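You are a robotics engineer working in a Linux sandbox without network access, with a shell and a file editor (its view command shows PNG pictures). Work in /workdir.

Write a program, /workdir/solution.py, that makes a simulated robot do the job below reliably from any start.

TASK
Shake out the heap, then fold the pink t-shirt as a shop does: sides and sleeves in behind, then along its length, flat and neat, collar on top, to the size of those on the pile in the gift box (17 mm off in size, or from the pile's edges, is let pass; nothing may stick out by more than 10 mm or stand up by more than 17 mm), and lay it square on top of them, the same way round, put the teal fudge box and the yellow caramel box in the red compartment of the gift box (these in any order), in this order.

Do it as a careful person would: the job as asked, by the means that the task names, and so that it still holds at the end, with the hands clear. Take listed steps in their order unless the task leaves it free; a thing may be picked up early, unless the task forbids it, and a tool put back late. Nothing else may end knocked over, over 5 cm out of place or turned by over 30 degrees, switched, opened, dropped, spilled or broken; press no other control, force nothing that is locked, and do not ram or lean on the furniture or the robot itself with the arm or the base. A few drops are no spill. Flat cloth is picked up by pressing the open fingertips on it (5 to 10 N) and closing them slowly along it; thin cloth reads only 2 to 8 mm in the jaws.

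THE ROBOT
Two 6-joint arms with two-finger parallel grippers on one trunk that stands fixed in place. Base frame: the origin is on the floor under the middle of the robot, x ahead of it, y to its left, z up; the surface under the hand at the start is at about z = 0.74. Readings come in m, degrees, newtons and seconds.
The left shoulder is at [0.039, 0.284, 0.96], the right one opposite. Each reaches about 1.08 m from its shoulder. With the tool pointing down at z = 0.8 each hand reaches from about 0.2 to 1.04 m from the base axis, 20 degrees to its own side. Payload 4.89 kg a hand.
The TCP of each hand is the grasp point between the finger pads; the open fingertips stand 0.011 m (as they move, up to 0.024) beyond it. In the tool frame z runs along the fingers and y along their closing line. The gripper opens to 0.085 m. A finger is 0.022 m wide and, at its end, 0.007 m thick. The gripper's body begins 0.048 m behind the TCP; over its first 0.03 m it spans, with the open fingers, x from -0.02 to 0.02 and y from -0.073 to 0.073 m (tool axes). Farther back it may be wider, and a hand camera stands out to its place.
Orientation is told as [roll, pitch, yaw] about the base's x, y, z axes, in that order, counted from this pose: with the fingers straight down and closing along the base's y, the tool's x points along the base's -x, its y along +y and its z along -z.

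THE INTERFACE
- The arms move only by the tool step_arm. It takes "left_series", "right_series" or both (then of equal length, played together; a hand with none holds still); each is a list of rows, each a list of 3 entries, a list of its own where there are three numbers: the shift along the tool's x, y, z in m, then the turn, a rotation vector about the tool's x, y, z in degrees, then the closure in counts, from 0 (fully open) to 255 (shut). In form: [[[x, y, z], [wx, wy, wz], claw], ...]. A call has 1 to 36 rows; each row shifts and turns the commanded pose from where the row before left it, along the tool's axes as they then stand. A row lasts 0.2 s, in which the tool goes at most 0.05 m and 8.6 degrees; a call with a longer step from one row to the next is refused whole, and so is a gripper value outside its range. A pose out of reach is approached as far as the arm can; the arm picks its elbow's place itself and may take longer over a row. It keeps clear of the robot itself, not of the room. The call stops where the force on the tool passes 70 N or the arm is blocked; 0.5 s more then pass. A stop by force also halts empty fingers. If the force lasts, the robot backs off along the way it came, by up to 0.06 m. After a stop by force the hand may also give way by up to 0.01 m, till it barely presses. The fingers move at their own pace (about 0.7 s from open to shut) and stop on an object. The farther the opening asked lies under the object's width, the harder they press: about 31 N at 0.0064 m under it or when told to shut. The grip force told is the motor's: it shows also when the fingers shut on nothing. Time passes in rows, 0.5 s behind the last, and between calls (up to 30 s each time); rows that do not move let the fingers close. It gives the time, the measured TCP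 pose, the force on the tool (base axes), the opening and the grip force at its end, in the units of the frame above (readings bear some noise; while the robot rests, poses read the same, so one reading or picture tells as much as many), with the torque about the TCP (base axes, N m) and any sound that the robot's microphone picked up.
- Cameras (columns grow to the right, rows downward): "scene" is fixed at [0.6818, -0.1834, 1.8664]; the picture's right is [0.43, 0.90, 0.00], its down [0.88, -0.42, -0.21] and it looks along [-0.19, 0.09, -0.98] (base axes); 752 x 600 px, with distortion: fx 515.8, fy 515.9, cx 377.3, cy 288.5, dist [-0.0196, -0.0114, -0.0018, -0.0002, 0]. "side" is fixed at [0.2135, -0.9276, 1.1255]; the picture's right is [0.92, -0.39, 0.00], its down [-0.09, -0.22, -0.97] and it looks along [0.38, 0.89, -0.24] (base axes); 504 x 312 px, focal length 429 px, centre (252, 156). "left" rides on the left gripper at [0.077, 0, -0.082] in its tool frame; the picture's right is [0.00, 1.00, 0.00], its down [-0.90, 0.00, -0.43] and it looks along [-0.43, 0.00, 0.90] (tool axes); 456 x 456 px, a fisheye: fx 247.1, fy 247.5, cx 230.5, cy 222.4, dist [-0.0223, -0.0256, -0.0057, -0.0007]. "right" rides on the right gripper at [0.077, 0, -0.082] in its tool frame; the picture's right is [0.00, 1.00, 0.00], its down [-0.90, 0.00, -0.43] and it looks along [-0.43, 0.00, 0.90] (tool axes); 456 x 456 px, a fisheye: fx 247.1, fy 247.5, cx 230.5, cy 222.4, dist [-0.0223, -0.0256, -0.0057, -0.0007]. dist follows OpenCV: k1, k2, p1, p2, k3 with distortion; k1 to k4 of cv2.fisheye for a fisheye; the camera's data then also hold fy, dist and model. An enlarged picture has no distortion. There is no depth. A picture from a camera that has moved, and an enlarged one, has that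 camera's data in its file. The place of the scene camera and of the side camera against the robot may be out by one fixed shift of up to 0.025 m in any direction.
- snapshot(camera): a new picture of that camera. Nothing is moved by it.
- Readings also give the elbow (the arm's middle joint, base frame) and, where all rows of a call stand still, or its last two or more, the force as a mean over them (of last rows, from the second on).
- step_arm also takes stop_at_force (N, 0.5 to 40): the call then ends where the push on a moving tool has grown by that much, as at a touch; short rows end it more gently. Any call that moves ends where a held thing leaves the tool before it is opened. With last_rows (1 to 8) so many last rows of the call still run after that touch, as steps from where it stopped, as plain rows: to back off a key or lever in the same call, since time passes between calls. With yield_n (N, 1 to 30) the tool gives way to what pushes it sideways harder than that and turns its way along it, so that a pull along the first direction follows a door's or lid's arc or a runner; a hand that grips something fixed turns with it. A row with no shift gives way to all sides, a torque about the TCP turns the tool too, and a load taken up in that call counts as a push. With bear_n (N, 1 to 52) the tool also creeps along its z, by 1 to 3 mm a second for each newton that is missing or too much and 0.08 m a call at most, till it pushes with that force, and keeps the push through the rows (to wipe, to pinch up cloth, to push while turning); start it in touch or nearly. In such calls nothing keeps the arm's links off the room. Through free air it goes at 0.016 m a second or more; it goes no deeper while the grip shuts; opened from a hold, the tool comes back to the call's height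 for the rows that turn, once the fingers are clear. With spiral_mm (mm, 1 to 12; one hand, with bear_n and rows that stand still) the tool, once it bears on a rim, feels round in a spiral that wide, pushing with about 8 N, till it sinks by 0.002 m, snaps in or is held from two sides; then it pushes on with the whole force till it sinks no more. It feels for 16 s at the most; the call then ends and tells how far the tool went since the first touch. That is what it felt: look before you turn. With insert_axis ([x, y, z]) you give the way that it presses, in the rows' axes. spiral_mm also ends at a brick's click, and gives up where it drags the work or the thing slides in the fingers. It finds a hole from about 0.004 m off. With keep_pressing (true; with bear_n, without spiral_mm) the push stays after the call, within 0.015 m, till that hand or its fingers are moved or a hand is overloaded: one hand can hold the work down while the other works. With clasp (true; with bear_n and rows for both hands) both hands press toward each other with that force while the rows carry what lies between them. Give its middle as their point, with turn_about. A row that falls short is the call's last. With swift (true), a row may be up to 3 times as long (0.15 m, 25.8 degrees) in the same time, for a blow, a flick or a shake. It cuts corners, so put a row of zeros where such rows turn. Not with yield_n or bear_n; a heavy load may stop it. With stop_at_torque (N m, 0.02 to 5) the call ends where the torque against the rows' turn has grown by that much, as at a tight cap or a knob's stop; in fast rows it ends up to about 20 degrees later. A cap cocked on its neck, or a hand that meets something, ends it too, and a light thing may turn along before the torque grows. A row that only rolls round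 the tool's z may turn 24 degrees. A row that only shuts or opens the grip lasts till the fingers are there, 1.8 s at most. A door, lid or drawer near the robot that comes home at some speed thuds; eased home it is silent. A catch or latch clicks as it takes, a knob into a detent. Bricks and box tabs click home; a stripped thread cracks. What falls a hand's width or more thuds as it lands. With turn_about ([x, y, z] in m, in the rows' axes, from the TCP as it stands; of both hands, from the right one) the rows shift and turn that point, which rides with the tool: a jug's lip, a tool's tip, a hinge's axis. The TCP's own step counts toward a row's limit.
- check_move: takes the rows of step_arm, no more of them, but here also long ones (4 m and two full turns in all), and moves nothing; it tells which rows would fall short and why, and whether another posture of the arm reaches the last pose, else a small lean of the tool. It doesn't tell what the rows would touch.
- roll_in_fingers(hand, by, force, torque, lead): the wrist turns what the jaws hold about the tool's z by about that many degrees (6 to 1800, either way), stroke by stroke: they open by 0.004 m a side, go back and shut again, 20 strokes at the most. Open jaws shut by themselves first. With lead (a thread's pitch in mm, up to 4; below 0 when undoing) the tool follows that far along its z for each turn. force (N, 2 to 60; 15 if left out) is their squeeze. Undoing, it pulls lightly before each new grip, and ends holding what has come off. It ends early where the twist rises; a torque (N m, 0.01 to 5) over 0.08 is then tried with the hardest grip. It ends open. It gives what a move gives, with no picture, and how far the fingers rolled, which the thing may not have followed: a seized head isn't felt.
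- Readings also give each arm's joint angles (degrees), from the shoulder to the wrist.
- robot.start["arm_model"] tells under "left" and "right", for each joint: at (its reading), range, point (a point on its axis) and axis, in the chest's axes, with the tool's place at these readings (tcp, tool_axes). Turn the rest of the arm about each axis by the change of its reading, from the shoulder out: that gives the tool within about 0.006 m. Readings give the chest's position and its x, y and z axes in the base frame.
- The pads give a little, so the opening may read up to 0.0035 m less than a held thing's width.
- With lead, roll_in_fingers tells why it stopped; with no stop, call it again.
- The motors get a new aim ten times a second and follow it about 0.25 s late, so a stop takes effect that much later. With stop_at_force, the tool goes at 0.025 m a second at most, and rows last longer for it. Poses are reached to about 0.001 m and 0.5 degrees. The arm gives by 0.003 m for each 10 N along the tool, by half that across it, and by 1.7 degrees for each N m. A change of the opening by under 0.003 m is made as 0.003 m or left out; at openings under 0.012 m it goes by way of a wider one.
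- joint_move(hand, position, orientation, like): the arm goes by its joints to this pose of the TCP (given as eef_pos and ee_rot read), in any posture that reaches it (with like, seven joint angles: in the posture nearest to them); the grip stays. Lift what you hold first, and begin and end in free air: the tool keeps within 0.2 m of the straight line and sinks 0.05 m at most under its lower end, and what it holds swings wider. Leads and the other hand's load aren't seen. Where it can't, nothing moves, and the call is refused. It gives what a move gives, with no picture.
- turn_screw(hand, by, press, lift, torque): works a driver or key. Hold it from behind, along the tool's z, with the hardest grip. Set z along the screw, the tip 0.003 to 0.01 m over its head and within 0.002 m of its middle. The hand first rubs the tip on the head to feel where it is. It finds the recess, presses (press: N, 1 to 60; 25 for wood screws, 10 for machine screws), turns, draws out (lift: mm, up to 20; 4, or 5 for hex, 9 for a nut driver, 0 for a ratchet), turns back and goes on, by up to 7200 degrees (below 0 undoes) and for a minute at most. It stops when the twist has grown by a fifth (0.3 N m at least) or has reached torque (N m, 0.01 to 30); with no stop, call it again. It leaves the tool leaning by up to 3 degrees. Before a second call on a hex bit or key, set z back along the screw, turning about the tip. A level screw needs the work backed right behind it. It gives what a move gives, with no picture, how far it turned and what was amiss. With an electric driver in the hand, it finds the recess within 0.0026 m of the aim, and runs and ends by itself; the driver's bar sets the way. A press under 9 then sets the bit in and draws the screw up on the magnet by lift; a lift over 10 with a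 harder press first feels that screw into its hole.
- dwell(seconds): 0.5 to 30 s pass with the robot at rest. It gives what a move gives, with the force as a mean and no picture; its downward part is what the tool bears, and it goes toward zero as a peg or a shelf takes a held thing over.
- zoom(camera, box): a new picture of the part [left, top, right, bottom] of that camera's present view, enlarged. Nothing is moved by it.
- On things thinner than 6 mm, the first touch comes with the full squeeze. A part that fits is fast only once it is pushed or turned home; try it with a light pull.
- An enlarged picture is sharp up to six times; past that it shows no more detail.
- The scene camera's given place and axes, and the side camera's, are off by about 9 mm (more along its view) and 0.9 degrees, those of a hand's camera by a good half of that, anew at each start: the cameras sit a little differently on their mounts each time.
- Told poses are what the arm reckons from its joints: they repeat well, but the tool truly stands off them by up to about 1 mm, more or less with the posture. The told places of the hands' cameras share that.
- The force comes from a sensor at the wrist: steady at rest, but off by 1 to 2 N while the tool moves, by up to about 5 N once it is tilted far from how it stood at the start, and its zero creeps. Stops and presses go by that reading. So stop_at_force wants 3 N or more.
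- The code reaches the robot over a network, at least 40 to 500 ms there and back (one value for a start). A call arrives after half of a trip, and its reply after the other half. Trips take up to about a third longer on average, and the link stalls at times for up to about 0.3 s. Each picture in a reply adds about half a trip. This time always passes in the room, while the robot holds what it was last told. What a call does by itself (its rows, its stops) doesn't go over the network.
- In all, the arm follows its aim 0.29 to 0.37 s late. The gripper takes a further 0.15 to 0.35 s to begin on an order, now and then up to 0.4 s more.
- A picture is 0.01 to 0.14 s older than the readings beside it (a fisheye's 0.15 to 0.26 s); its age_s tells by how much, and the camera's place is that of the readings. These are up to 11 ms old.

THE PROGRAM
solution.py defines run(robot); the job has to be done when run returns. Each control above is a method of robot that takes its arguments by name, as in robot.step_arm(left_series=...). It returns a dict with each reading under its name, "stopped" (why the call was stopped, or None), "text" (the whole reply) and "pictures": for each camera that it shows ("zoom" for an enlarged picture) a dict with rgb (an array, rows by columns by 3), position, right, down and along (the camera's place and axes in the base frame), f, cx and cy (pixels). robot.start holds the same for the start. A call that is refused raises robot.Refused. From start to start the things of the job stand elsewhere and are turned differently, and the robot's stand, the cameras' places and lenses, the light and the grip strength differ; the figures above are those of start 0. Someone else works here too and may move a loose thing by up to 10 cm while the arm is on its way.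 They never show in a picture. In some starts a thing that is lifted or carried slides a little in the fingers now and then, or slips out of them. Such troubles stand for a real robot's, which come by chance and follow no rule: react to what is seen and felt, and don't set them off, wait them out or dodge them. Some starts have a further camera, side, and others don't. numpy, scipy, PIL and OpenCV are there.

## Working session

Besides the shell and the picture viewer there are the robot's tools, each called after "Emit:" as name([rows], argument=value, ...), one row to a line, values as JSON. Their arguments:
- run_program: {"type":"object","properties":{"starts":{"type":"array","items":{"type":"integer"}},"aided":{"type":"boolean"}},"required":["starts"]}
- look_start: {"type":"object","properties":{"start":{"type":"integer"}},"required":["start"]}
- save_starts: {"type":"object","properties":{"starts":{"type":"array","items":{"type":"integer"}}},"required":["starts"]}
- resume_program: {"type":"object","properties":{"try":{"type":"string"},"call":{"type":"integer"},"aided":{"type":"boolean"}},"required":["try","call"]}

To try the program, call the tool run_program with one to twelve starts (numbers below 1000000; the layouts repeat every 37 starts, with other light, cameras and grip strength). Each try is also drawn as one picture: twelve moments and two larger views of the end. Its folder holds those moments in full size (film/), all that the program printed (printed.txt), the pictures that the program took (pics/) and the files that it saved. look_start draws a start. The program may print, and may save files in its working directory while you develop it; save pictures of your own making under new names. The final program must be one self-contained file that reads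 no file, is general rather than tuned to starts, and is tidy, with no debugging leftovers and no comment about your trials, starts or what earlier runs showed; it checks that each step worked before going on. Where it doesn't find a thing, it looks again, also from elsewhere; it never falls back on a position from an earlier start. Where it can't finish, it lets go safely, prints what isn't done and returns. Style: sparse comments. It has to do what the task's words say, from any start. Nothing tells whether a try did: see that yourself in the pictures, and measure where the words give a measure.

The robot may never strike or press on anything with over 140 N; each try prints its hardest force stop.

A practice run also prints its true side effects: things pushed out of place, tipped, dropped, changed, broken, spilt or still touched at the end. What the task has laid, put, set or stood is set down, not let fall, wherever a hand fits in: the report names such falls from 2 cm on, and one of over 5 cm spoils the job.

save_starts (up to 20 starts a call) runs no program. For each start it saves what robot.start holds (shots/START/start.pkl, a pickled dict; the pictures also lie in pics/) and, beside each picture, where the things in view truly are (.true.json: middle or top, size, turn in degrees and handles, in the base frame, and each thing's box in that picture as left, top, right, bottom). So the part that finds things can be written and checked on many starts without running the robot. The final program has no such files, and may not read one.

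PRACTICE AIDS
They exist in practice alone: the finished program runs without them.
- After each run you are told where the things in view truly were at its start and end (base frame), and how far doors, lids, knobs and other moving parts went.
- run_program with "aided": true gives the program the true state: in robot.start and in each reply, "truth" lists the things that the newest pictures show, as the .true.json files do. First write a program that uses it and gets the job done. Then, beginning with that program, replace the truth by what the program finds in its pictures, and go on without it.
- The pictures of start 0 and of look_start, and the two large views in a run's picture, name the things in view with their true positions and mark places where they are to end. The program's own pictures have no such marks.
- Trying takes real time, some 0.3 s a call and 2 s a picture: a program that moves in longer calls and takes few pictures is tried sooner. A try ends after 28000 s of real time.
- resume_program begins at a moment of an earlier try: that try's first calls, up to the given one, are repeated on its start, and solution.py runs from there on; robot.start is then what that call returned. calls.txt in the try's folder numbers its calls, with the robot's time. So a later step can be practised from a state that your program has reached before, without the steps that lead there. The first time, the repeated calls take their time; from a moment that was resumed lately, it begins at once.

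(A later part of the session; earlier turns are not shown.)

```bash
cd /workdir && cat src/20_vision.py src/30_finding.py
```

```text
def table_grey(red, blue):
    """The tints in which a camera shows the table: the commonest, with warm ones such as the floor's counting less."""
    edges = np.linspace(-0.32, 0.32, 33)
    counts = ndimage.gaussian_filter(np.histogram2d(red, blue, (edges, edges))[0], 1.5)
    reds, blues = np.meshgrid(edges[1:] - 0.01, edges[1:] - 0.01, indexing="ij")
    peak = np.argmax(counts * np.exp(7 * np.minimum(blues - reds, 0.15)))
    near = (np.abs(red - reds.flat[peak]) < 0.12) & (np.abs(blue - blues.flat[peak] - 0.05) < 0.17)
    return (np.median(red[near]), np.median(blue[near])) if near.sum() > 200 else (0.0, 0.0)


class View:
    """A picture with the camera that took it."""

    def __init__(self, picture):
        self.rgb = np.asarray(picture["rgb"])
        self.position = np.array(picture["position"], float)
        self.axes = np.array([picture[k] for k in ("right", "down", "along")], float).T
        self.focal = np.array([picture["f"], picture.get("fy", picture["f"])], float)
        self.centre = np.array([picture["cx"], picture["cy"]], float)
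        self.model, self.dist = picture.get("model"), picture.get("dist")

    def project(self, points):
        x, y, z = np.moveaxis((np.asarray(points, float) - self.position) @ self.axes, -1, 0)
        if self.model == "fisheye":
            r = np.hypot(x, y) + 1e-12
            angle = np.minimum(np.arctan2(r, z), 1.3)
            scale = angle * np.polyval([*self.dist[::-1], 1.0], angle ** 2) / r
            return np.stack([x * scale, y * scale], -1) * self.focal + self.centre
        x, y = x / np.maximum(z, 1e-3), y / np.maximum(z, 1e-3)
        if self.dist is not None:
            k1, k2, p1, p2, k3 = self.dist
            r2 = np.minimum(x * x + y * y, 1.5)
            scale = 1 + r2 * (k1 + r2 * (k2 + r2 * k3))
            x, y = x * scale + 2 * p1 * x * y + p2 * (r2 + 2 * x * x), y * scale + p1 * (r2 + 2 * y * y) + 2 * p2 * x * y
        return np.stack([x, y], -1) * self.focal + self.centre

    def plan(self, grid, z):
        """The picture as seen from straight above, true for what lies at height z; black where it has nothing."""
        at = self.project(grid.points(z)).astype(np.float32)
        return cv2.remap(self.rgb, at[..., 0], at[..., 1], cv2.INTER_LINEAR)

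    def tints(self, grid, z):
        return self.tints_at(grid.points(z))

    def tints_at(self, points):
        """The log ratios red to green and blue to green, counted from the table's grey, and the brightness."""
        rgb = cv2.GaussianBlur(self.rgb.astype(np.float32), (0, 0), 0.6)
        logs = np.log(rgb + 8.0)
        red, blue, light = logs[..., 0] - logs[..., 1], logs[..., 2] - logs[..., 1], rgb.max(-1)
        lit = (light > 80) & (light < 250)
        cast = table_grey(red[lit], blue[lit])
        red, blue = red - cast[0], blue - cast[1]
        at = self.project(points).astype(np.float32)
        return Tints(*(cv2.remap(layer, at[..., 0], at[..., 1], cv2.INTER_LINEAR) for layer in (red, blue, light)))


class Tints:
    def __init__(self, red, blue, light):
        self.red, self.blue, self.light = red, blue, light

    def pink(self):
        washed = (self.light >= 248) & ((self.red > 0.08) | (self.red > 0.04) & (self.blue > 0.0))
        return ((self.red > 0.19) | washed) & (self.red < 0.62) & (self.blue > -0.04) & (self.light > 45)

    def scarlet(self):
        return (self.red > 0.55) & (self.blue > -0.28) & (self.light > 55)

    def pale(self):
        return (np.abs(self.red) < 0.17) & (self.blue > -0.24) & (self.light > 85)

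    def teal(self):
        return (self.red < -0.25) & (self.light > 60)

    def yellow(self):
        return (self.blue + self.red < -0.3) & (self.blue < -0.35) & (self.red > -0.15) & (self.red < 0.35) & (self.light > 120)


class Grid:
    """A map of the table: rows run against the heading, columns to its right."""

    def __init__(self, centre, half, cell, yaw=0.0):
        self.centre, self.cell = np.array(centre[:2], float), cell
        self.shape = tuple(int(round(2 * h / cell)) + 1 for h in np.broadcast_to(half, 2))
        self.axes = -np.array([perp(heading(yaw)), heading(yaw)])
        self.middle = (np.array(self.shape[::-1]) - 1) / 2

    def place(self, pixels):
        return self.centre + (np.asarray(pixels, float) - self.middle) @ self.axes * self.cell

    def pixel(self, places):
        return (np.asarray(places, float)[..., :2] - self.centre) @ self.axes.T / self.cell + self.middle

    def points(self, z):
        rows, columns = np.mgrid[:self.shape[0], :self.shape[1]]
        return np.dstack([self.place(np.dstack([columns, rows])), np.broadcast_to(z, self.shape)])

    def disc(self, radius):
        size = 2 * max(1, int(round(radius / self.cell))) + 1
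        return cv2.getStructuringElement(cv2.MORPH_ELLIPSE, (size, size))

    def opened(self, mask, radius):
        return cv2.morphologyEx(mask.astype(np.uint8), cv2.MORPH_OPEN, self.disc(radius)) > 0

    def closed(self, mask, radius):
        return cv2.morphologyEx(mask.astype(np.uint8), cv2.MORPH_CLOSE, self.disc(radius)) > 0

    def grown(self, mask, radius):
        return cv2.dilate(mask.astype(np.uint8), self.disc(radius)) > 0

    def blobs(self, mask, least, most=np.inf):
        """The connected parts with an area in that range, largest first, their holes filled."""
        labels = ndimage.label(mask)[0]
        areas = np.bincount(labels.ravel())[1:] * self.cell ** 2
        return [ndimage.binary_fill_holes(labels == i + 1) for i in np.argsort(-areas) if least <= areas[i] <= most]

    def centroid(self, mask):
        return self.place(ndimage.center_of_mass(mask)[::-1])

    def outline(self, mask):
        contours = cv2.findContours(mask.astype(np.uint8), cv2.RETR_EXTERNAL, cv2.CHAIN_APPROX_NONE)[0]
        return self.place(max(contours, key=cv2.contourArea)[:, 0])


class Frame:
    """A place and heading on the table: u runs along the heading, v to its left."""

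    def __init__(self, origin, yaw, length=0.0, width=0.0):
        self.origin, self.yaw, self.length, self.width = np.array(origin[:2], float), yaw, length, width
        self.along, self.left = heading(yaw), perp(heading(yaw))

    def at(self, u, v=0.0):
        return self.origin + u * self.along + v * self.left

    def of(self, places):
        return (np.asarray(places)[..., :2] - self.origin) @ np.array([self.along, self.left]).T


def rectangle(points, facing):
    """The least rectangle round the points; its long side heads within a quarter turn of facing."""
    centre, (length, width), yaw = cv2.minAreaRect((points * 1000).astype(np.float32))
    if width > length:
        length, width, yaw = width, length, yaw + 90
    return Frame(np.array(centre) / 1000, facing + wrap(yaw - facing, 180), length / 1000, width / 1000)


def boxed(outline, frame):
    """The frame, at its heading, set round the outline."""
    low, high = frame.of(outline).min(0), frame.of(outline).max(0)
    return Frame(frame.at(*(low + high) / 2), frame.yaw, *(high - low))


def squared(outline, frame, band=(-0.35, 0.3)):
    """The frame turned onto the outline's midline within a band of its length, and set round the outline."""
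    for _ in range(2):
        u, v = frame.of(outline).T
        stations = np.linspace(*band, 12) * np.ptp(u) + (u.min() + u.max()) / 2
        middles = [(v[near].min() + v[near].max()) / 2 for near in np.abs(u - stations[:, None]) < 0.004]
        frame = Frame(frame.origin, frame.yaw + np.degrees(np.arctan(np.polyfit(stations, middles, 1)[0])))
    return boxed(outline, frame)


def farthest(points, way):
    return points[np.argmax(points @ way)]


def find_cloth(view, around, half, cell=0.001, z=TABLE + 0.005):
    """The outline of the pink shirt, or None."""
    grid = Grid(around, half, cell)
    tints = view.tints(grid, z)
    pink = grid.opened(tints.pink(), 0.004)
    sheen = grid.closed(pink, 0.015) & (tints.light > 190) & ((tints.red > 0.04) | (tints.light > 252))
    blobs = grid.blobs(pink | grid.opened(pink | sheen, 0.004), 0.008)
    return grid.outline(blobs[0]) if blobs else None


def print_area(view, outline, z):
    """How much of the red print on the shirt's front shows within an outline."""
    grid = Grid(outline.mean(0), 0.35, 0.002)
    inside = cv2.fillPoly(np.zeros(grid.shape, np.uint8), [grid.pixel(outline).astype(np.int32)], 1)
    return (grid.opened(view.tints(grid, z).scarlet(), 0.006) & (inside > 0)).sum() * grid.cell ** 2


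def find_pile(view, around, half, cell=0.001):
    """The outline of the pile's top shirt: a pale rectangle round a red print."""
    grid = Grid(around, half, cell)
    tints = view.tints(grid, PILE_TOP)
    pale = grid.opened(tints.pale(), 0.004)
    for top in grid.blobs(pale, 0.025, 0.055):
        pile = rectangle(grid.outline(top), 0.0)
        printed = (top & tints.scarlet()).sum() * cell ** 2 > 0.001
        if printed and top.sum() * cell ** 2 > 0.85 * pile.length * pile.width and pile.length < 1.5 * pile.width:
            return grid.outline(top)
    return None


def find_compartment(view, pile):
    """The long red floor beside the pile, heading to the pile's left."""
    grid = Grid(pile.origin, 0.3, 0.001)
    for blob in grid.blobs(grid.opened(view.tints(grid, BOX_FLOOR + 0.012).scarlet(), 0.004), 0.006, 0.025):
        floor = rectangle(grid.outline(blob), pile.yaw + 90)
        if floor.length > 3 * floor.width and floor.length > 0.8 * pile.width:
            return floor
    return None


def refind_compartment(view, floor):
    """The red floor near where it was, though sweets may cover part of it."""
    grid = Grid(floor.origin, (0.27, 0.18), 0.001, floor.yaw)
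    red = grid.opened(view.tints(grid, BOX_FLOOR + 0.012).scarlet(), 0.002)
    size = np.array([floor.length, floor.width])
    cover = ndimage.uniform_filter(red.astype(float), (size / grid.cell).astype(int))
    if cover.max() < 0.25:
        return None
    peak = Frame(grid.place(np.unravel_index(cover.argmax(), cover.shape)[::-1]), floor.yaw)
    points = grid.place(np.argwhere(red)[:, ::-1])
    found = rectangle(points[(np.abs(peak.of(points)) < size / 2 + (0.03, 0.012)).all(1)], floor.yaw)
    return found if np.abs(size - (found.length, found.width)).max() < 0.014 else None


def find_box(view, around, half, cell=0.001):
    """The pile, heading away from the compartment, and the compartment; or None."""
    outline = find_pile(view, around, half, cell)
    floor = None if outline is None else find_compartment(view, rectangle(outline, 0.0))
    if floor is None:
        return None
    pile = boxed(outline, Frame(floor.origin, floor.yaw - 90))
    left, right = long_sides(outline, pile)
    return Frame(pile.at(0.003, (left + right) / 2), pile.yaw, pile.length + 0.007, left - right + 0.009), floor


def find_table_edge(view, pile):
    """The table's near edge to the right of the gift box, heading into the table; None where it isn't seen."""
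    best, edge = 0.45, None
    for yaw in pile.yaw + np.arange(-14, 14.1, 1.0):
        grid = Grid(pile.at(-0.3, -0.42), (0.16, 0.2), 0.004, yaw)
        tints = view.tints(grid, TABLE)
        seen = tints.light > 12
        floor = np.where(tints.light < 70, 1.0, np.clip((-tints.blue - 0.06) / 0.1, 0, 1))
        rise = ((floor[2:] - floor[:-2]) * (seen[2:] & seen[:-2])).mean(1)
        rise = np.convolve(rise, [0.25, 0.5, 0.25], "same")
        if rise.max() > best:
            best, edge = rise.max(), Frame(grid.place([grid.middle[0], np.argmax(rise) + 1]), yaw)
    return edge


def find_cuff(view, outline, z, wanted=lambda place: True):
    """The square-ended, stitched tab that sticks out of the cloth.

    Gives a score, a frame that heads outward from the tab's end, and the side of its longer edge: the sleeve's top.
    """
    tree, inside = cKDTree(outline), outline.mean(0)
    grid = Grid(inside, 0.35, 0.001)
    shade = np.log(cv2.GaussianBlur(view.plan(grid, z).astype(np.float32).sum(-1), (0, 0), 0.8) + 10)
    rim = np.array([(0.0, v) for v in np.linspace(-0.031, 0.031, 11)]
                   + [(-u, side * 0.039) for side in (1, -1) for u in (0.008, 0.014, 0.02, 0.028, 0.036)])
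    band = np.mgrid[-0.02:-0.0025:0.001, -0.03:0.031:0.002][..., None]
    best = (-np.inf, None, 0)
    for first in outline[::3]:
        for second in outline[np.abs(np.linalg.norm(outline - first, axis=1) - 0.06) < 0.0007]:
            tab = Frame((first + second) / 2, bearing(second - first) - 90)
            if tab.along @ unit(tab.origin - inside) > 0.6 and wanted(tab.origin):
                off = tree.query(tab.at(rim[:, :1], rim[:, 1:]))[0]
                left, right = rms(off[11:16]), rms(off[16:])
                misfit = 0.5 * rms(off[:11]) + 0.6 * rms(off[[11, 12, 16, 17]]) + min(left, right)
                misfit += max(0.0, 0.01 - tree.query([tab.at(0, 0.085), tab.at(0, -0.085)])[0].min())
                across = cv2.remap(shade, grid.pixel(tab.at(*band)).astype(np.float32), None, cv2.INTER_LINEAR)
                across = ndimage.uniform_filter1d(across, 5, axis=1)
                stitch = np.percentile((np.minimum(across[:-8], across[8:]) - across[4:-4]).max(0), 20)
                score = 80 * min(stitch, 0.1) - 1000 * misfit
                if score > best[0]:
                    best = (score, tab, np.sign(right - left))
    return best


def find_sweet(view, around, half, colour, z):
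    """The upper face of a sweet box, its top at height z."""
    grid = Grid(around, half, max(0.001, np.max(half) / 450))
    parts = grid.opened(getattr(view.tints(grid, z), colour)(), 0.002)
    for group in grid.blobs(grid.grown(parts, 0.012), 0.0035, 0.0095):
        lid = rectangle(grid.place(np.argwhere(group & parts)[:, ::-1]), 90.0)
        if 1.4 < lid.length / lid.width < 3.5 and 0.06 < lid.length < 0.1:
            return fitted(view, lid, z, (SWEET_LENGTH, SWEET_WIDTH if lid.width > 0.031 else SWEET_HEIGHT))
    return None


def fitted(view, frame, z, size):
    """The frame moved and turned onto the sharpest edges that lie about its size apart."""
    best = (-1.0, frame)
    for yaw in frame.yaw + np.arange(-7, 7.1, 1.0):
        grid = Grid(frame.origin, np.array(size) / 2 + 0.014, 0.0005, yaw)
        plan, pairs = view.plan(grid, z).astype(float), []
        for profile, extent in zip((plan[:, 34:-34].mean(1), plan[34:-34].mean(0)), size):
            edge = np.linalg.norm(ndimage.gaussian_filter1d(profile, 2, axis=0, order=1), axis=1)
            gaps = range(int(0.93 * extent / grid.cell), int(1.07 * extent / grid.cell) + 1)
            pairs.append(max((min(edge[i], edge[i + n]) + 0.2 * (edge[i] + edge[i + n]), i + n / 2, n) for n in gaps
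                             for i in range(len(edge) - n) if abs(2 * i + n + 1 - len(edge)) * grid.cell < 0.007))
        sharpness, middle, gaps = np.array(pairs).T
        if sharpness.sum() > best[0]:
            best = (sharpness.sum(), Frame(grid.place(middle[::-1]), yaw, *gaps * grid.cell))
    return best[1]


def shift_between(first, second, around, half, z):
    """How far the things round a place lie in the second view from where they lie in the first."""
    grid = Grid(around, half, 0.001)
    plans = [cv2.GaussianBlur(view.tints(grid, z).red.clip(0, 0.6), (0, 0), 1.5) for view in (first, second)]
    margin = 35
    match = cv2.matchTemplate(plans[1], plans[0][margin:-margin, margin:-margin], cv2.TM_CCOEFF_NORMED)
    _, quality, _, best = cv2.minMaxLoc(match)
    return (np.array(best) - margin) @ grid.axes * grid.cell if quality > 0.85 else None


def hem_corners(outline, frame):
    """The far corners of the shirt, left and right."""
    return [farthest(outline, frame.along + side * frame.left) for side in (1, -1)]


def open_hem(outline, frame):
    """A frame at the middle of the hem, if the shirt's lower part lies open and square at its far end."""
    left, right = hem_corners(outline, frame)
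    hem = Frame((left + right) / 2, bearing(left - right) - 90, 0.0, norm(left - right))
    lower = hem.of(outline)[hem.of(outline)[:, 0] > -0.13]
    area = cv2.contourArea(cv2.convexHull((1000 * lower).astype(np.float32))) / 1e6
    square = 0.9 < area / (0.13 * hem.width) < 1.2 and lower[:, 0].max() < 0.022 and np.ptp(lower[:, 1]) < 0.36
    return hem if square and 0.28 < hem.width < 0.336 and abs(wrap(hem.yaw - frame.yaw)) < 25 else None


def body_of(outline, frame):
    """A frame at the middle of the hem, heading away from the collar, with the size of the shirt's body; or None."""
    left, right = hem_corners(outline, frame)
    shirt = Frame((left + right) / 2, bearing(left - right) - 90)
    u, v = shirt.of(outline).T
    edges = [(u < -0.05) & (u > -0.2) & (side * v > 0.04) for side in (1, -1)]
    if min(edge.sum() for edge in edges) < 60:
        return None
    fits = [np.polyfit(u[edge], v[edge], 1) for edge in edges]
    slope, offset = np.mean(fits, 0)
    width = np.polyval(fits[0] - fits[1], -0.13)
    shirt = Frame(shirt.at(0, offset), shirt.yaw + np.degrees(np.arctan(slope)))
    u, v = shirt.of(outline).T
    hem = u[(np.abs(v) < 0.35 * width) & (u > -0.1)]
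    return Frame(shirt.at(np.median(hem)), shirt.yaw, np.median(hem) - u.min(), width) if len(hem) else None


def long_sides(outline, frame):
    """Where a folded shirt's left and right sides mostly run."""
    u, v = frame.of(outline).T
    return [np.median(v[(side * v > 0.3 * frame.width) & (np.abs(u) < 0.4 * frame.length)]) for side in (1, -1)]


def top_of_cloth(view, pile):
    """How high the shirt on the pile stands, in a picture from its side; None where its top doesn't show."""
    z, u = np.mgrid[PILE_TOP + 0.01:PILE_TOP + 0.1:0.001, -0.16:0.16:0.001]
    pink = ndimage.binary_opening(view.tints_at(np.dstack([pile.at(u[..., None]), z])).pink(), np.ones((3, 5)))
    labels = ndimage.label(pink)[0]
    shirt = pink & (labels == 1 + np.argmax(np.bincount(labels.ravel(), minlength=2)[1:]))
    return z[shirt].max() if shirt.any() and not shirt[-1].any() else None


def sticking_out(outline, frame):
    """How far anything stands out of a folded shirt's sides."""
    (left, right), v = long_sides(outline, frame), frame.of(outline)[:, 1]
    return max(v.max() - left, right - v.min())


def lopsided(outline, frame):
    """How far the shoulders differ from their mirror image."""
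    points = frame.of(outline)
    shoulders = points[(points[:, 0] < 0.1 - frame.length) & (np.abs(points[:, 1]) < 0.14)]
    return float(cKDTree(points).query(shoulders * (1, -1))[0].max())
```

```bash
cd /workdir && cat src/40_site.py src/60_sweets.py; cat dev/spy.py; cat dev/prof.py; cat dev/bund.py
```

```text
class Eyes:
    """The hand cameras, with how far each sits off its told place."""

    LOOKOUTS = (((0.58, 0.24, 0), (0.62, -0.33, 0)), ((0.8, 0.3, -20), (0.8, -0.3, 20)),
                ((0.45, 0.45, 30), (0.45, -0.5, -40)), ((0.55, 0.1, -60), (0.7, -0.55, 90)))

    def __init__(self, arms):
        self.arms = arms
        self.offset = {h: np.zeros(3) for h in HANDS}

    def view(self, hand):
        view = View(self.arms.robot.snapshot(camera=hand)["pictures"][hand])
        view.position += self.arms.axes(hand) @ self.offset[hand]
        return view

    def over(self, hand, place, height, yaw):
        """The pose that holds a camera at a height above a place, or as near to it as the arm gets upright."""
        base = self.arms.base[hand][:2]
        tool = np.asarray(place[:2]) + 0.077 * heading(yaw)
        tool = base + unit(tool - base) * np.clip(norm(tool - base), 0.3, 0.84)
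        return Pose(np.append(tool, TABLE + height - 0.082), self.arms.yaw_for(hand, tool, yaw), (0, 0), 0)

    def look(self, hand, place, height, yaw, others=None):
        self.arms.travel({hand: self.over(hand, place, height, yaw), **(others or {})}, settle=1)
        return self.view(hand)

    def look_round(self):
        """Yields both hands' pictures of the table, from one pair of places after another."""
        for places in self.LOOKOUTS:
            self.arms.travel({h: Pose((x, y, TABLE + 0.42), yaw, (0, 0), 0) for h, (x, y, yaw) in zip(HANDS, places)}, 1)
            yield [self.view(h) for h in HANDS]

    def search(self, finder, name):
        found = first_found(finder(view) for views in self.look_round() for view in views)
        if found is None:
            raise Setback(f"{name} is nowhere to be seen")
        return found

    def true_up(self, places, heights):
        """Sees the same things from one spot with each hand turned both ways: half their shift is the camera's error."""
        arms, views = self.arms, {h: [] for h in places}
        away = {h: p[:2] - arms.base[h][:2] for h, p in places.items()}
        spots = {h: arms.base[h][:2] + unit(d) * np.clip(norm(d), 0.42, 0.8) for h, d in away.items()}
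        for turn in (-90, 90):
            arms.travel({h: self.over(h, spot, heights[h], arms.arm_bearing(h, spot) + turn) for h, spot in spots.items()}, 1)
            for h in places:
                views[h].append(self.view(h))
        for h, (first, second) in views.items():
            shift = shift_between(first, second, places[h], 0.17, places[h][2])
            if shift is not None and norm(shift) < 0.04:
                half = np.append(shift / 2, 0.0)
                self.offset[h] -= arms.axes(h).T @ half
                first.position += half
                second.position -= half
        return views

    def true_height(self, hand, place, z, half, yaw, others):
        """Sees a flat thing from either side: its shift tells how far the camera's height is off."""
        first, second = (self.look(hand, place + side * 0.12 * perp(heading(yaw)), 0.42, yaw, others) for side in (1, -1))
        shift, base = shift_between(first, second, place, half, z), (second.position - first.position)[:2]
        if shift is not None and norm(base) > 0.1:
            error = (first.position[2] - z) * (1 / (1 - shift @ base / norm(base) ** 2) - 1)
            self.offset[hand] += self.arms.axes(hand).T @ (np.clip(error, -0.025, 0.025) * UP)


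class Site:
    """Where the pile and the compartment are, and the bench: the clear stretch of table to their right."""

    WHOLE_TABLE = ((0.7, 0.0), (0.6, 0.85), 0.003)

    def __init__(self, arms):
        self.arms, self.eyes = arms, Eyes(arms)
        box = cloth = None
        for views in self.eyes.look_round():
            box = box or first_found(find_box(view, *self.WHOLE_TABLE) for view in views)
            cloth = first_found(find_cloth(view, *self.WHOLE_TABLE) for view in views[::-1])
            if box and cloth is not None:
                break
        else:
            raise Setback("the gift box or the shirt is nowhere to be seen")
        self.pile, self.compartment = box
        head_on = abs(self.pile.yaw) < 20
        self.edge = find_table_edge(views[1], self.pile) or Frame(self.pile.at(-0.275), 0.0 if head_on else self.pile.yaw)
        self.bench = self.choose_bench([0] if head_on else range(-50, 51, 5))
        self.hem_line = max([0.405] + [u for u in np.arange(0.405, 0.431, 0.005) if self.stretch(self.bench, u) < 1.03])
        self.heap = cloth.mean(0)
        places = {"left": np.append(self.pile.at(-0.03), PILE_TOP), "right": np.append(self.heap, TABLE + 0.01)}
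        self.heap_views = self.eyes.true_up(places, {"left": 0.42, "right": 0.38})["right"]
        self.eyes.true_height("left", self.pile.origin, PILE_TOP, 0.085, self.pile.yaw, {"right": arms.parked("right")})

    def stretch(self, bench, u):
        """The farthest that an arm has to reach to fold a shirt with its hem at u."""
        places = {"left": ((0, 0.143), (-0.02, 0.015), (-0.29, -0.225)), "right": ((0, -0.143), (-0.29, 0.225))}
        return max(norm(bench.at(u + du, v) - self.arms.base[h][:2]) for h in HANDS for du, v in places[h])

    def choose_bench(self, turns):
        """The frame, from collar to hem, in which the flat shirt fits beside the box and both arms reach it best."""
        edge, choices = self.edge, []
        shape = np.array([(u, side * v) for u, v in ((0, 0.09), (0.1, 0.25), (0.16, 0.22), (0.45, 0.17)) for side in (1, -1)])
        for turn in turns:
            u, v = Frame((0, 0), turn).at(shape[:, :1], shape[:, 1:]).T
            for depth in np.arange(0.012, 0.3, 0.01) if np.ptp(v) < 0.565 else ():
                bench = Frame(edge.at(depth - u.min()), edge.yaw + turn)
                overlap = self.pile.of(bench.at(shape[:, :1], shape[:, 1:]))[:, 1].max() + 0.153
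                bench = Frame(bench.origin - overlap / (edge.left @ self.pile.left) * edge.left, bench.yaw)
                near = max(0.0, 0.345 - bench.origin[0])
                choices.append((max(self.stretch(bench, 0.42), 0.975) + 0.001 * abs(bench.yaw) + 0.1 * depth + 2 * near, bench))
        return min(choices, key=lambda choice: choice[0])[1]

    def at(self, u, v, height):
        return np.append(self.bench.at(u, v), TABLE + height)

    def view_box(self, u, v):
        outward = self.pile.origin - self.arms.base["left"][:2]
        yaw = bearing(outward) if norm(outward) > 0.85 else self.pile.yaw
        return self.eyes.look("left", self.pile.at(u, v), 0.42, yaw, {"right": self.arms.parked("right")})

    def view_pile_side(self, z):
        """The right hand's picture of the pile from the bench, with its camera at height z."""
        arms, pile = self.arms, self.pile
        yaw, lean = arms.yaw_for("right", pile.origin, pile.yaw + 90), 35 * pile.left
        camera = orientation(yaw, lean) @ ((0.077, 0.0, -0.082) + self.eyes.offset["right"])
        arms.travel({"right": Pose(np.append(pile.at(0, -0.27), z) - camera, yaw, lean, 0), "left": arms.parked("left")}, 1)
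        return self.eyes.view("right")

    def measure_pile(self):
        for v in (0.0, 0.0, 0.06):
            box = find_box(self.view_box(-0.05, v), self.pile.origin, 0.32)
            box = box or self.eyes.search(lambda view: find_box(view, *self.WHOLE_TABLE), "the pile")
            moved = norm(box[0].origin - self.pile.origin)
            self.pile, self.compartment = box
            if moved < 0.04:
                return

    def follow_box(self, u=-0.05):
        """Finds the box again by its compartment, now that the pile is covered; gives the picture."""
        for v in (0.0, 0.06, -0.06):
            view = self.view_box(u, v)
            floor = refind_compartment(view, self.compartment)
            if floor is not None:
                if norm(floor.origin - self.compartment.origin) > 0.006:
                    place = floor.at(*self.compartment.of(self.pile.origin))
                    self.pile, self.compartment = Frame(place, floor.yaw - 90, self.pile.length, self.pile.width), floor
                return view
        raise Setback("the compartment is nowhere to be seen")

    def on_board(self, place, margin=0.0):
        along, across = self.compartment.of(place)
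        return abs(along) < 0.135 + margin and abs(across + 0.104) < 0.21 + margin

    def on_bench(self, place):
        return not self.on_board(place, 0.05) and self.edge.of(place)[0] > 0.02


class Packer:
    """Puts the sweet boxes in the compartment, one in each half."""

    def __init__(self, site):
        self.site, self.arms, self.eyes = site, site.arms, site.eyes
        self.packed = {}
        self.view = site.follow_box(-0.15)

    def footing(self, place):
        floor = self.site.compartment
        if (np.abs(floor.of(place)) < (floor.length / 2, floor.width / 2)).all():
            return BOX_FLOOR
        return BOARD_TOP if self.site.on_board(place) else TABLE

    def inside(self, lid):
        floor = self.site.compartment
        corners = floor.of([lid.at(u * lid.length / 2, v * lid.width / 2) for u in (1, -1) for v in (1, -1)])
        return (np.abs(corners) < (floor.length / 2 + 0.003, floor.width / 2 + 0.003)).all()

    def locate(self, colour):
        """Finds a sweet box, and measures it from straight above with the hand that is to take it."""
        top = BOARD_TOP + SWEET_HEIGHT
        lid = find_sweet(self.view, self.site.compartment.origin, 0.3, colour, top)
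        for turn in (0, 0, 40, -40):
            if lid is None:
                lid = self.eyes.search(lambda view: find_sweet(view, *Site.WHOLE_TABLE[:2], colour, top), f"the {colour} box")
            expected = lid.origin
            hand, other = HANDS[::1 if expected[1] > -0.1 else -1]
            view = self.eyes.look(hand, expected, 0.33, self.site.pile.yaw + turn, {other: self.arms.parked(other)})
            lid = find_sweet(view, expected, 0.2, colour, self.footing(expected) + SWEET_HEIGHT)
            if lid is not None and norm(lid.origin - expected) < 0.02:
                return hand, lid
        raise Missed(f"the {colour} box couldn't be measured")

    def against_wall(self, lid):
        """Whether the gift box's wall leaves no room for a finger at one of the sweet box's ends."""
        along, across = self.site.compartment.of([lid.at(u, v) for u in (0.06, -0.06) for v in (0.011, -0.011)]).T
        return ((np.abs(along) < 0.13) & (across < 0.032)).any()

    def grip_pose(self, place, turn, yaw, tilt, height):
        lean, width = tilt * heading(yaw), SWEET_LENGTH if turn % 180 else SWEET_WIDTH
        return Pose(fingertips_at(place, self.footing(place) + height, yaw, lean, width + 0.005), yaw, lean)

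    def choose_grip(self, hand, lid, place, yaw, turns, tilts):
        """The turn to the box, the two yaws and the least tilt about the closing line with which the arm moves it there."""
        arms = self.arms
        for tilt in tilts:
            ways = [(turn, arms.yaw_for(hand, lid.origin, lid.yaw + turn)) for turn in turns]
            for turn, way in sorted(ways, key=lambda pair: abs(pair[1] - arms.arm_bearing(hand, lid.origin))):
                ends = (way, way if yaw is None else arms.yaw_for(hand, place, yaw))
                poses = [self.grip_pose(p, turn, end, tilt, z) for p, end in zip((lid.origin, place), ends) for z in (0, 0.06)]
                if abs(way - arms.arm_bearing(hand, lid.origin)) < 150 and all(arms.fits(hand, q.p, q.lean) for q in poses):
                    return turn, ends, tilt
        return None

    def move(self, hand, lid, place, turn, yaws, tilt):
        """Takes a sweet box by its ends or its sides, and sets it down at a place."""
        arms = self.arms
        width = SWEET_LENGTH if turn % 180 else lid.width
        wide = claw_for(width + 0.014)
        high, low, down, up = (self.grip_pose(lid.origin, turn, yaws[0], tilt, z) for z in (0.1, 0.031, 0.006, 0.055))
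        arms.travel({hand: high.after(Pose(claw=wide))})
        held = arms.go({hand: low}) and arms.go({hand: down}, stop_at_force=5)
        if held:
            arms.work_claws([hand], [claw_for(width - 0.007)])
            held = abs(arms.opening(hand) - width) < 0.006 and arms.now[hand + "_grasp_force"] > 5
        if held:
            over, low, down = (self.grip_pose(place, turn, yaws[1], tilt, z) for z in (0.051, 0.031, 0.0))
            held = arms.go({hand: [up, over, low]})
            if arms.opening(hand) > width - 0.005:
                arms.go({hand: down}, stop_at_force=3)
        arms.work_claws([hand], [wide])
        arms.go({hand: Pose(arms.position(hand) - 0.07 * arms.axes(hand)[:, 2])})
        if not held:
            raise Missed("the fingers didn't keep hold of it")

    def pack(self, colour):
        site, misses = self.site, 0
        for _ in range(8):
            try:
                hand, lid = self.locate(colour)
                taken = [site.compartment.of(other.origin)[0] for other in self.packed.values()]
                side = -np.sign(taken[0]) if taken else np.sign(site.compartment.of(lid.origin)[0] + 1e-6)
                place = site.compartment.at(side * 0.056)
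                grip = self.choose_grip(hand, lid, place, site.pile.yaw, (90, 270), (0, 4, -4, 8, 12, 16, 20, 25))
                by_sides = misses == 2 or self.against_wall(lid)
                if grip is None or by_sides:
                    turns, misses = (0, 180) if by_sides else (0, 90, 180, 270), 0
                    place = site.compartment.at(-0.22)
                    grip = self.choose_grip(hand, lid, place, None, turns, sorted(range(-30, 31, 5), key=abs))
                if grip is None:
                    raise Setback(f"the {colour} box is out of reach")
                self.move(hand, lid, place, *grip)
            except Missed:
                misses += 1
            self.view = site.follow_box(-0.15)
            lid = find_sweet(self.view, site.compartment.origin, 0.3, colour, BOX_FLOOR + SWEET_HEIGHT)
            if lid is not None and self.inside(lid):
                self.packed[colour] = lid
                return
        raise Setback(f"the {colour} box couldn't be put in")

import pickle, traceback
_run=run
class G: views={}; last=None; robot=None; site=None; V={}
def wrapm(cls,name,after=None,before=None):
    f=getattr(cls,name)
    def g(s,*a,**k):
        if before: before(s,*a,**k)
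        r=f(s,*a,**k)
        if after: after(s,r,*a,**k)
        return r
    g.__name__=name; setattr(cls,name,g)
def fr(f): return None if f is None else f'({f.origin[0]:.4f},{f.origin[1]:.4f}) yaw {f.yaw:.1f} size {f.length:.4f} x {f.width:.4f}'
def _gap(A,ways,**kw):
    still={h:(A.position(h),A.axes(h)) for h in HANDS}
    g=min(A.gap({**still,**t}) for t,_ in A.path({h:w if isinstance(w,list) else [w] for h,w in ways.items()},0.05,15.0))
    if g<0.02: LOG('  gap',round(g,3))
wrapm(Arms,'go',before=_gap)
def _view(s,v,h):
    G.last=v; G.views[G.robot.n]=dict(v.__dict__)
wrapm(Eyes,'view',_view)
def plan(c,half,z,yaw): cv2.imwrite(f'plan_{G.robot.n:03d}.png',G.last.plan(Grid(c,half,0.001,yaw),z)[:,:,::-1])
def extra(p,half,cams=('side',)):
    for name in cams:
        c=G.robot.start['pictures'].get(name)
        if not c: continue
        v=View(c); u=v.project(p); r=half*c['f']/norm(p-v.position); H,Wd=v.rgb.shape[:2]; ry=r*(0.6 if name=='side' else 0.9)
        box=[int(x) for x in (max(0,u[0]-r),max(0,u[1]-ry),min(Wd,u[0]+r),min(H,u[1]+ry))]
        if box[2]-box[0]>30 and box[3]-box[1]>30:
            cv2.imwrite(f'{name}_{G.robot.n:03d}.png',G.robot.zoom(camera=name,box=box)['pictures']['zoom']['rgb'][:,:,::-1])
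wrapm(Eyes,'true_height',lambda s,r,h,*a: LOG('HEIGHT',h,s.offset[h].round(4)))
def _site(s,r,a): G.site=s; LOG('SITE',{h:o.round(4) for h,o in s.eyes.offset.items()},'bench',fr(s.bench),'edge',fr(s.edge)); LOG('STYLE',round(s.hem_line,3),'bench',s.bench.origin.round(3),round(s.bench.yaw))
wrapm(Site,'__init__',_site)
wrapm(Site,'measure_pile',lambda s,r: LOG('PILE',fr(s.pile),'| COMP',fr(s.compartment)))
def _follow(s,r,*a): LOG('FOLLOW',fr(s.pile),'| COMP',fr(s.compartment)); plan(s.pile.at(-0.06),0.24,PILE_TOP+0.018,s.pile.yaw)
wrapm(Site,'follow_box',_follow)
def _see(s,r,z=0.745,h=0):
    plan(s.middle,0.3,z,s.bench.yaw); q=s.bench.of(r[1]); LOG('SEEN',q.min(0).round(3),q.max(0).round(3),'body',fr(b:=body_of(r[1],s.bench)),b and 'lop %.3f'%lopsided(r[1],b))
wrapm(Folder,'see',_see)
wrapm(Folder,'fold_grips',lambda s,r,*a: r and LOG('GRIPS',a[2] if len(a[2])==1 else '',r and {h:(round(y),l.round()) for h,(y,l) in r.items()}))
def _bundle(s,o,frame,*a):
    b=squared(o,frame); LOG('BUNDLE',fr(b),'out %.4f'%sticking_out(o,b),'vs pile',G.site.pile.of(b.origin).round(4),round(b.yaw-G.site.pile.yaw,1))
wrapm(Folder,'check_bundle',before=_bundle)
for _n in 'take_up shake_by_one_hand take_second_cuff shake_by_both_hands smooth fold_left fold_right fold_length lay_on_pile pat check_pile take_from_box draw_nearer put_down'.split():
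    wrapm(Folder,_n,before=lambda s,*a,_n=_n: LOG('STEP',_n,'call',G.robot.n))
wrapm(Folder,'see_laid',lambda s,r,*a: plan(s.middle+0.05*s.bench.left,0.3,0.75,s.bench.yaw))
wrapm(Packer,'move',before=lambda s,h,l,p,*a: LOG('MOVE',h,p.round(3),a))
def _locate(s,r,c):
    T=G.robot.T and G.robot.th(c); LOG('LID',c,r[0],fr(r[1]),*(['err',(1000*r[1].of(T['centre'][:2])).round(1),round(wrap(r[1].yaw-T['yaw'],180),1)] if T else []))
wrapm(Packer,'locate',_locate)
_fc=find_cuff
def find_cuff(*a):
    r=_fc(*a); LOG('CUFF %.1f'%r[0],fr(r[1]),r[2]); return r
_si=Setback.__init__
def _init(s,*a): _si(s,*a); LOG('SETBACK',type(s).__name__,*a)
Setback.__init__=_init
def main(robot): _run(robot)
def run(robot):
    G.robot=robot=Spy(robot)
    try: main(robot)
    except Exception:
        LOG(traceback.format_exc())
        if type(robot.r).__name__=='Fake': raise
    finally: pickle.dump(G.views,open('views.pkl','wb'))
_toc=top_of_cloth
def top_of_cloth(v,p):
    r=_toc(v,p); T=G.robot.T and G.robot.th('pink'); LOG('TOP',r and round(r,4),'true',T and T['top_z'],'cam',v.position.round(3)); return r
"""prof.py RUN: width profiles of strip (hem..collar) and of the laid shirt (fold..collar)"""
import sys,glob,re,pickle,numpy as np
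exec(''.join(open(f).read() for f in sorted(glob.glob('/workdir/src/*.py'))))
S=[];P=[]
for d in sorted(sum((glob.glob(f'/workdir/runs/{r}_start*') for r in sys.argv[1:]),[])):
    V=pickle.load(open(d+'/views.pkl','rb')); n=0; step=''; row=''
    def view(n):
        v=View.__new__(View); v.__dict__.update(V[max(k for k in V if k<=n)]); return v
    for l in open(d+'/log.txt'):
        m=re.match(r'\[(\d+)\]',l)
        if m: n=int(m[1])
        if l.startswith('STEP'): step=l.split()[1]
        if l.startswith('STYLE'): q=re.findall(r'-?[\d.]+',l); B=Frame([float(q[1]),float(q[2])],float(q[3]))
        if l.startswith(('PILE','FOLLOW')): q=list(map(float,re.findall(r'-?\d+\.\d+',l))); pile=Frame(q[:2],q[2])
        if l.startswith('SEEN') and step=='fold_length':
            o=find_cloth(view(n),B.at(.22),.45,z=TABLE+.008); F=squared(o,B); u,v=F.of(o).T; u=u-u.max()
            w=[np.ptp(v[abs(u+x)<.008])*1e3 for x in (.015,.06,.12,.2,.26,.32,.37)]; S.append(w); row=' '.join('%3.0f'%x for x in w)
        if l.startswith('EDGES'):
            o=find_cloth(view(n),pile.origin,.3,z=PILE_TOP+.016); u,v=pile.of(o).T; u=u-u.min()
            w=[np.ptp(v[abs(u-x)<.008])*1e3 for x in (.02,.05,.1,.14,.17,.195)]; P.append(w); print(d.split('start')[1],row,'|',' '.join('%3.0f'%x for x in w),l[6:-1])
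print(np.mean(S,0).round(),np.mean(P,0).round())
"""bund.py RUN [max]: strip, bundle (and pile) crops for each fold"""
import sys,glob,re,cv2,numpy as np
cells=[]
for d in sorted(sum((glob.glob(f'/workdir/runs/{r}_start*') if '_' not in r else [f'/workdir/runs/{r}'] for r in sys.argv[1:]),[])):
    t=open(d+'/log.txt').read(); n=0; step=''; seq=[]
    for l in t.split('\n'):
        m=re.match(r'\[(\d+)\]',l)
        if m: n=int(m[1])
        if l.startswith('STEP'): step=l.split()[1]
        if l.startswith('SEEN') and step=='fold_length': seq=[n]
        if l.startswith('BUNDLE'):
            if step=='lay_on_pile': seq=seq[:1]+[n]; cells.append([d,seq,l])
            else: cells[-1][1].append(n)
ims=[]
for d,seq,l in cells:
    row=[]
    for k,n in enumerate(seq):
        im=cv2.imread(max(f for f in glob.glob(d+'/plan_*.png') if int(f[-7:-4])<=n))
        row.append(cv2.resize(im[70:530,180:420],(136,260),interpolation=cv2.INTER_AREA) if k==0 else im[170:430,190:410] if k==1 else im[50:310,125:355])
    if len(row)<3: row.append(np.zeros((260,230,3),np.uint8))
    row=np.hstack(row[:3]); cv2.putText(row,d.split('start')[1],(2,16),0,0.55,(0,0,0),2); ims.append(row)
ims+=[np.zeros_like(ims[0])]*(-len(ims)%3)
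cv2.imwrite('/workdir/dev/v.jpg',np.vstack([np.hstack(ims[i:i+3]) for i in range(0,len(ims),3)]),[1,88])
```

```bash
cd /workdir && python3 dev/prof.py 052; python3 dev/prof.py 051 | tail -14; grep -E "^(RESULT  |SETB)" runs/052_start*/log.txt | tr -d '[],' | cut -c1-220; python3 dev/bund.py 052
```

```text
337 145 151 156 160 160 161 164 | 159 164 175 186 194 195 [-1. -2.  3.  5.]
339 143 147 152 157 159 164 166 | 167 169 174 184 182 184 [-1. -2.  6. -9.]
342 152 155 160 162 162 166 169 | 168 169 171 178 183 183 [ 6. -2.  5. -9.]
343 155 159 164 164 163 167 172 | 173 172 183 194 204 207 [ 5. -2. 12.  7.]
344 160 162 166 169 171 174 172 | 181 182 193 199 197 196 [ 4.  4. 12. -2.]
346 161 160 158 161 162 165 165 | 168 171 179 193 198 186 [-4.  2.  1.  9.]
349 132 143 148 160 161 167 169 | 158 162 169 178 178 177 [-4.  0.  0. -9.]
351 149 152 158 159 156 159 160 | 161 162 172 177 180 177 [  1.  -2.   5. -12.]
372 135 137 150 146 156 165 164 | 165 175 193 197 200 202 [-0. -0.  1. 12.]
409 143 145 149 151 150 156 163 | 157 165 186 203 209 215 [ 4. -4. 14. 13.]
[145. 148. 153. 156. 159. 165. 168.] [166. 169. 179. 189. 193. 192.]
263 164 171 170 165 163 160 159 | 169 170 165 170 170 163 [ 15.  -7. -10.  -8.]
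265 159 165 171 170 167 165 164 | 177 183 188 195 197 190 [ 1. -9. -2. 10.]
266 164 169 174 175 175 175 177 | 182 186 190 194 195 194 [ 14. -10.   9.  -1.]
268 153 159 166 168 168 168 165 | 171 176 187 197 202 200 [ 6. -9. 11.  2.]
270 157 167 172 173 172 176 176 | 182 183 183 185 184 181 [  7. -12.   1.   1.]
272 158 162 167 172 170 172 173 | 179 186 207 218 218 205 [  8. -11.  12.  20.]
275 143 154 162 162 158 158 158 | 163 169 175 180 186 187 [11. -3. 12. -9.]
277 163 163 162 168 168 169 168 | 176 175 180 188 194 198 [ 4. -8. 10.  0.]
298 160 163 169 169 168 173 177 | 177 181 197 208 217 217 [ 1. -8. 11. 18.]
306 153 156 161 163 160 161 162 | 158 165 186 205 211 212 [  4. -11.   6.  18.]
311 152 158 163 165 163 162 161 | 170 173 178 188 191 190 [ 12. -16.   0.   2.]
335 163 166 169 168 165 165 165 | 179 179 193 198 199 197 [ 19. -12.  10.   8.]
[158. 163. 167. 168. 166. 167. 167.] [174. 177. 186. 194. 197. 194.]
runs/052_start337/log.txt:RESULT  top 0.822 corners -105 -71 97 -94 97 99 -97 81 z 18 3 0 7 hem 114 39 109 -61 neck  96. -19.
runs/052_start339/log.txt:RESULT  top 0.825 corners -103 79 -93 -81 92 -85 93 105 z 6 16 3 -4 hem 111 67 97 -28 neck 99. 20.
runs/052_start340/log.txt:SETBACK Setback it doesn't lie flat
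runs/052_start342/log.txt:RESULT  top 0.826 corners -102 -76 113 -75 103 90 -97 82 z 7 6 13 10 hem 102 70 88 -24 neck 115.   3.
runs/052_start343/log.txt:RESULT  top 0.825 corners -102 85 -104 -78 83 -101 90 106 z 18 10 2 -2 hem 105 58 86 -88 neck 102.   8.
runs/052_start343/log.txt:SETBACK Setback it isn't folded neatly
runs/052_start344/log.txt:RESULT  top 0.827 corners -100 90 -107 -88 100 -83 114 72 z 16 11 9 3 hem 90 88 87 -48 neck 111.   3.
runs/052_start344/log.txt:SETBACK Setback it isn't folded to size
runs/052_start346/log.txt:RESULT  top 0.829 corners -106 -79 116 -76 84 96 -101 83 z 4 1 8 12 hem 94 68 76 -60 neck 103. -25.
runs/052_start346/log.txt:SETBACK Setback it isn't folded neatly
runs/052_start348/log.txt:SETBACK Missed its cuff was out of reach
runs/052_start348/log.txt:SETBACK Setback the shirt slipped
runs/052_start348/log.txt:SETBACK Missed the fingers closed on nothing
runs/052_start348/log.txt:SETBACK Setback it lies face up
runs/052_start349/log.txt:RESULT  top 0.824 corners -112 81 -103 -76 98 -80 94 87 z 10 10 9 16 hem 82 31 99 -30 neck 99. -1.
runs/052_start351/log.txt:RESULT  top 0.829 corners -105 78 -98 -75 107 -71 92 103 z 7 10 8 0 hem 107 54 117 -16 neck 90.  4.
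runs/052_start372/log.txt:RESULT  top 0.826 corners -98 79 -107 -75 87 -108 90 95 z 11 14 3 0 hem 95 64 99 -88 neck 101. -20.
runs/052_start372/log.txt:SETBACK Setback it isn't folded to size
runs/052_start409/log.txt:RESULT  top 0.826 corners -104 77 -100 -71 94 -108 98 118 z 11 16 5 -8 hem 106 103 110 -70 neck 100.  10.
runs/052_start409/log.txt:SETBACK Setback it isn't folded neatly
```

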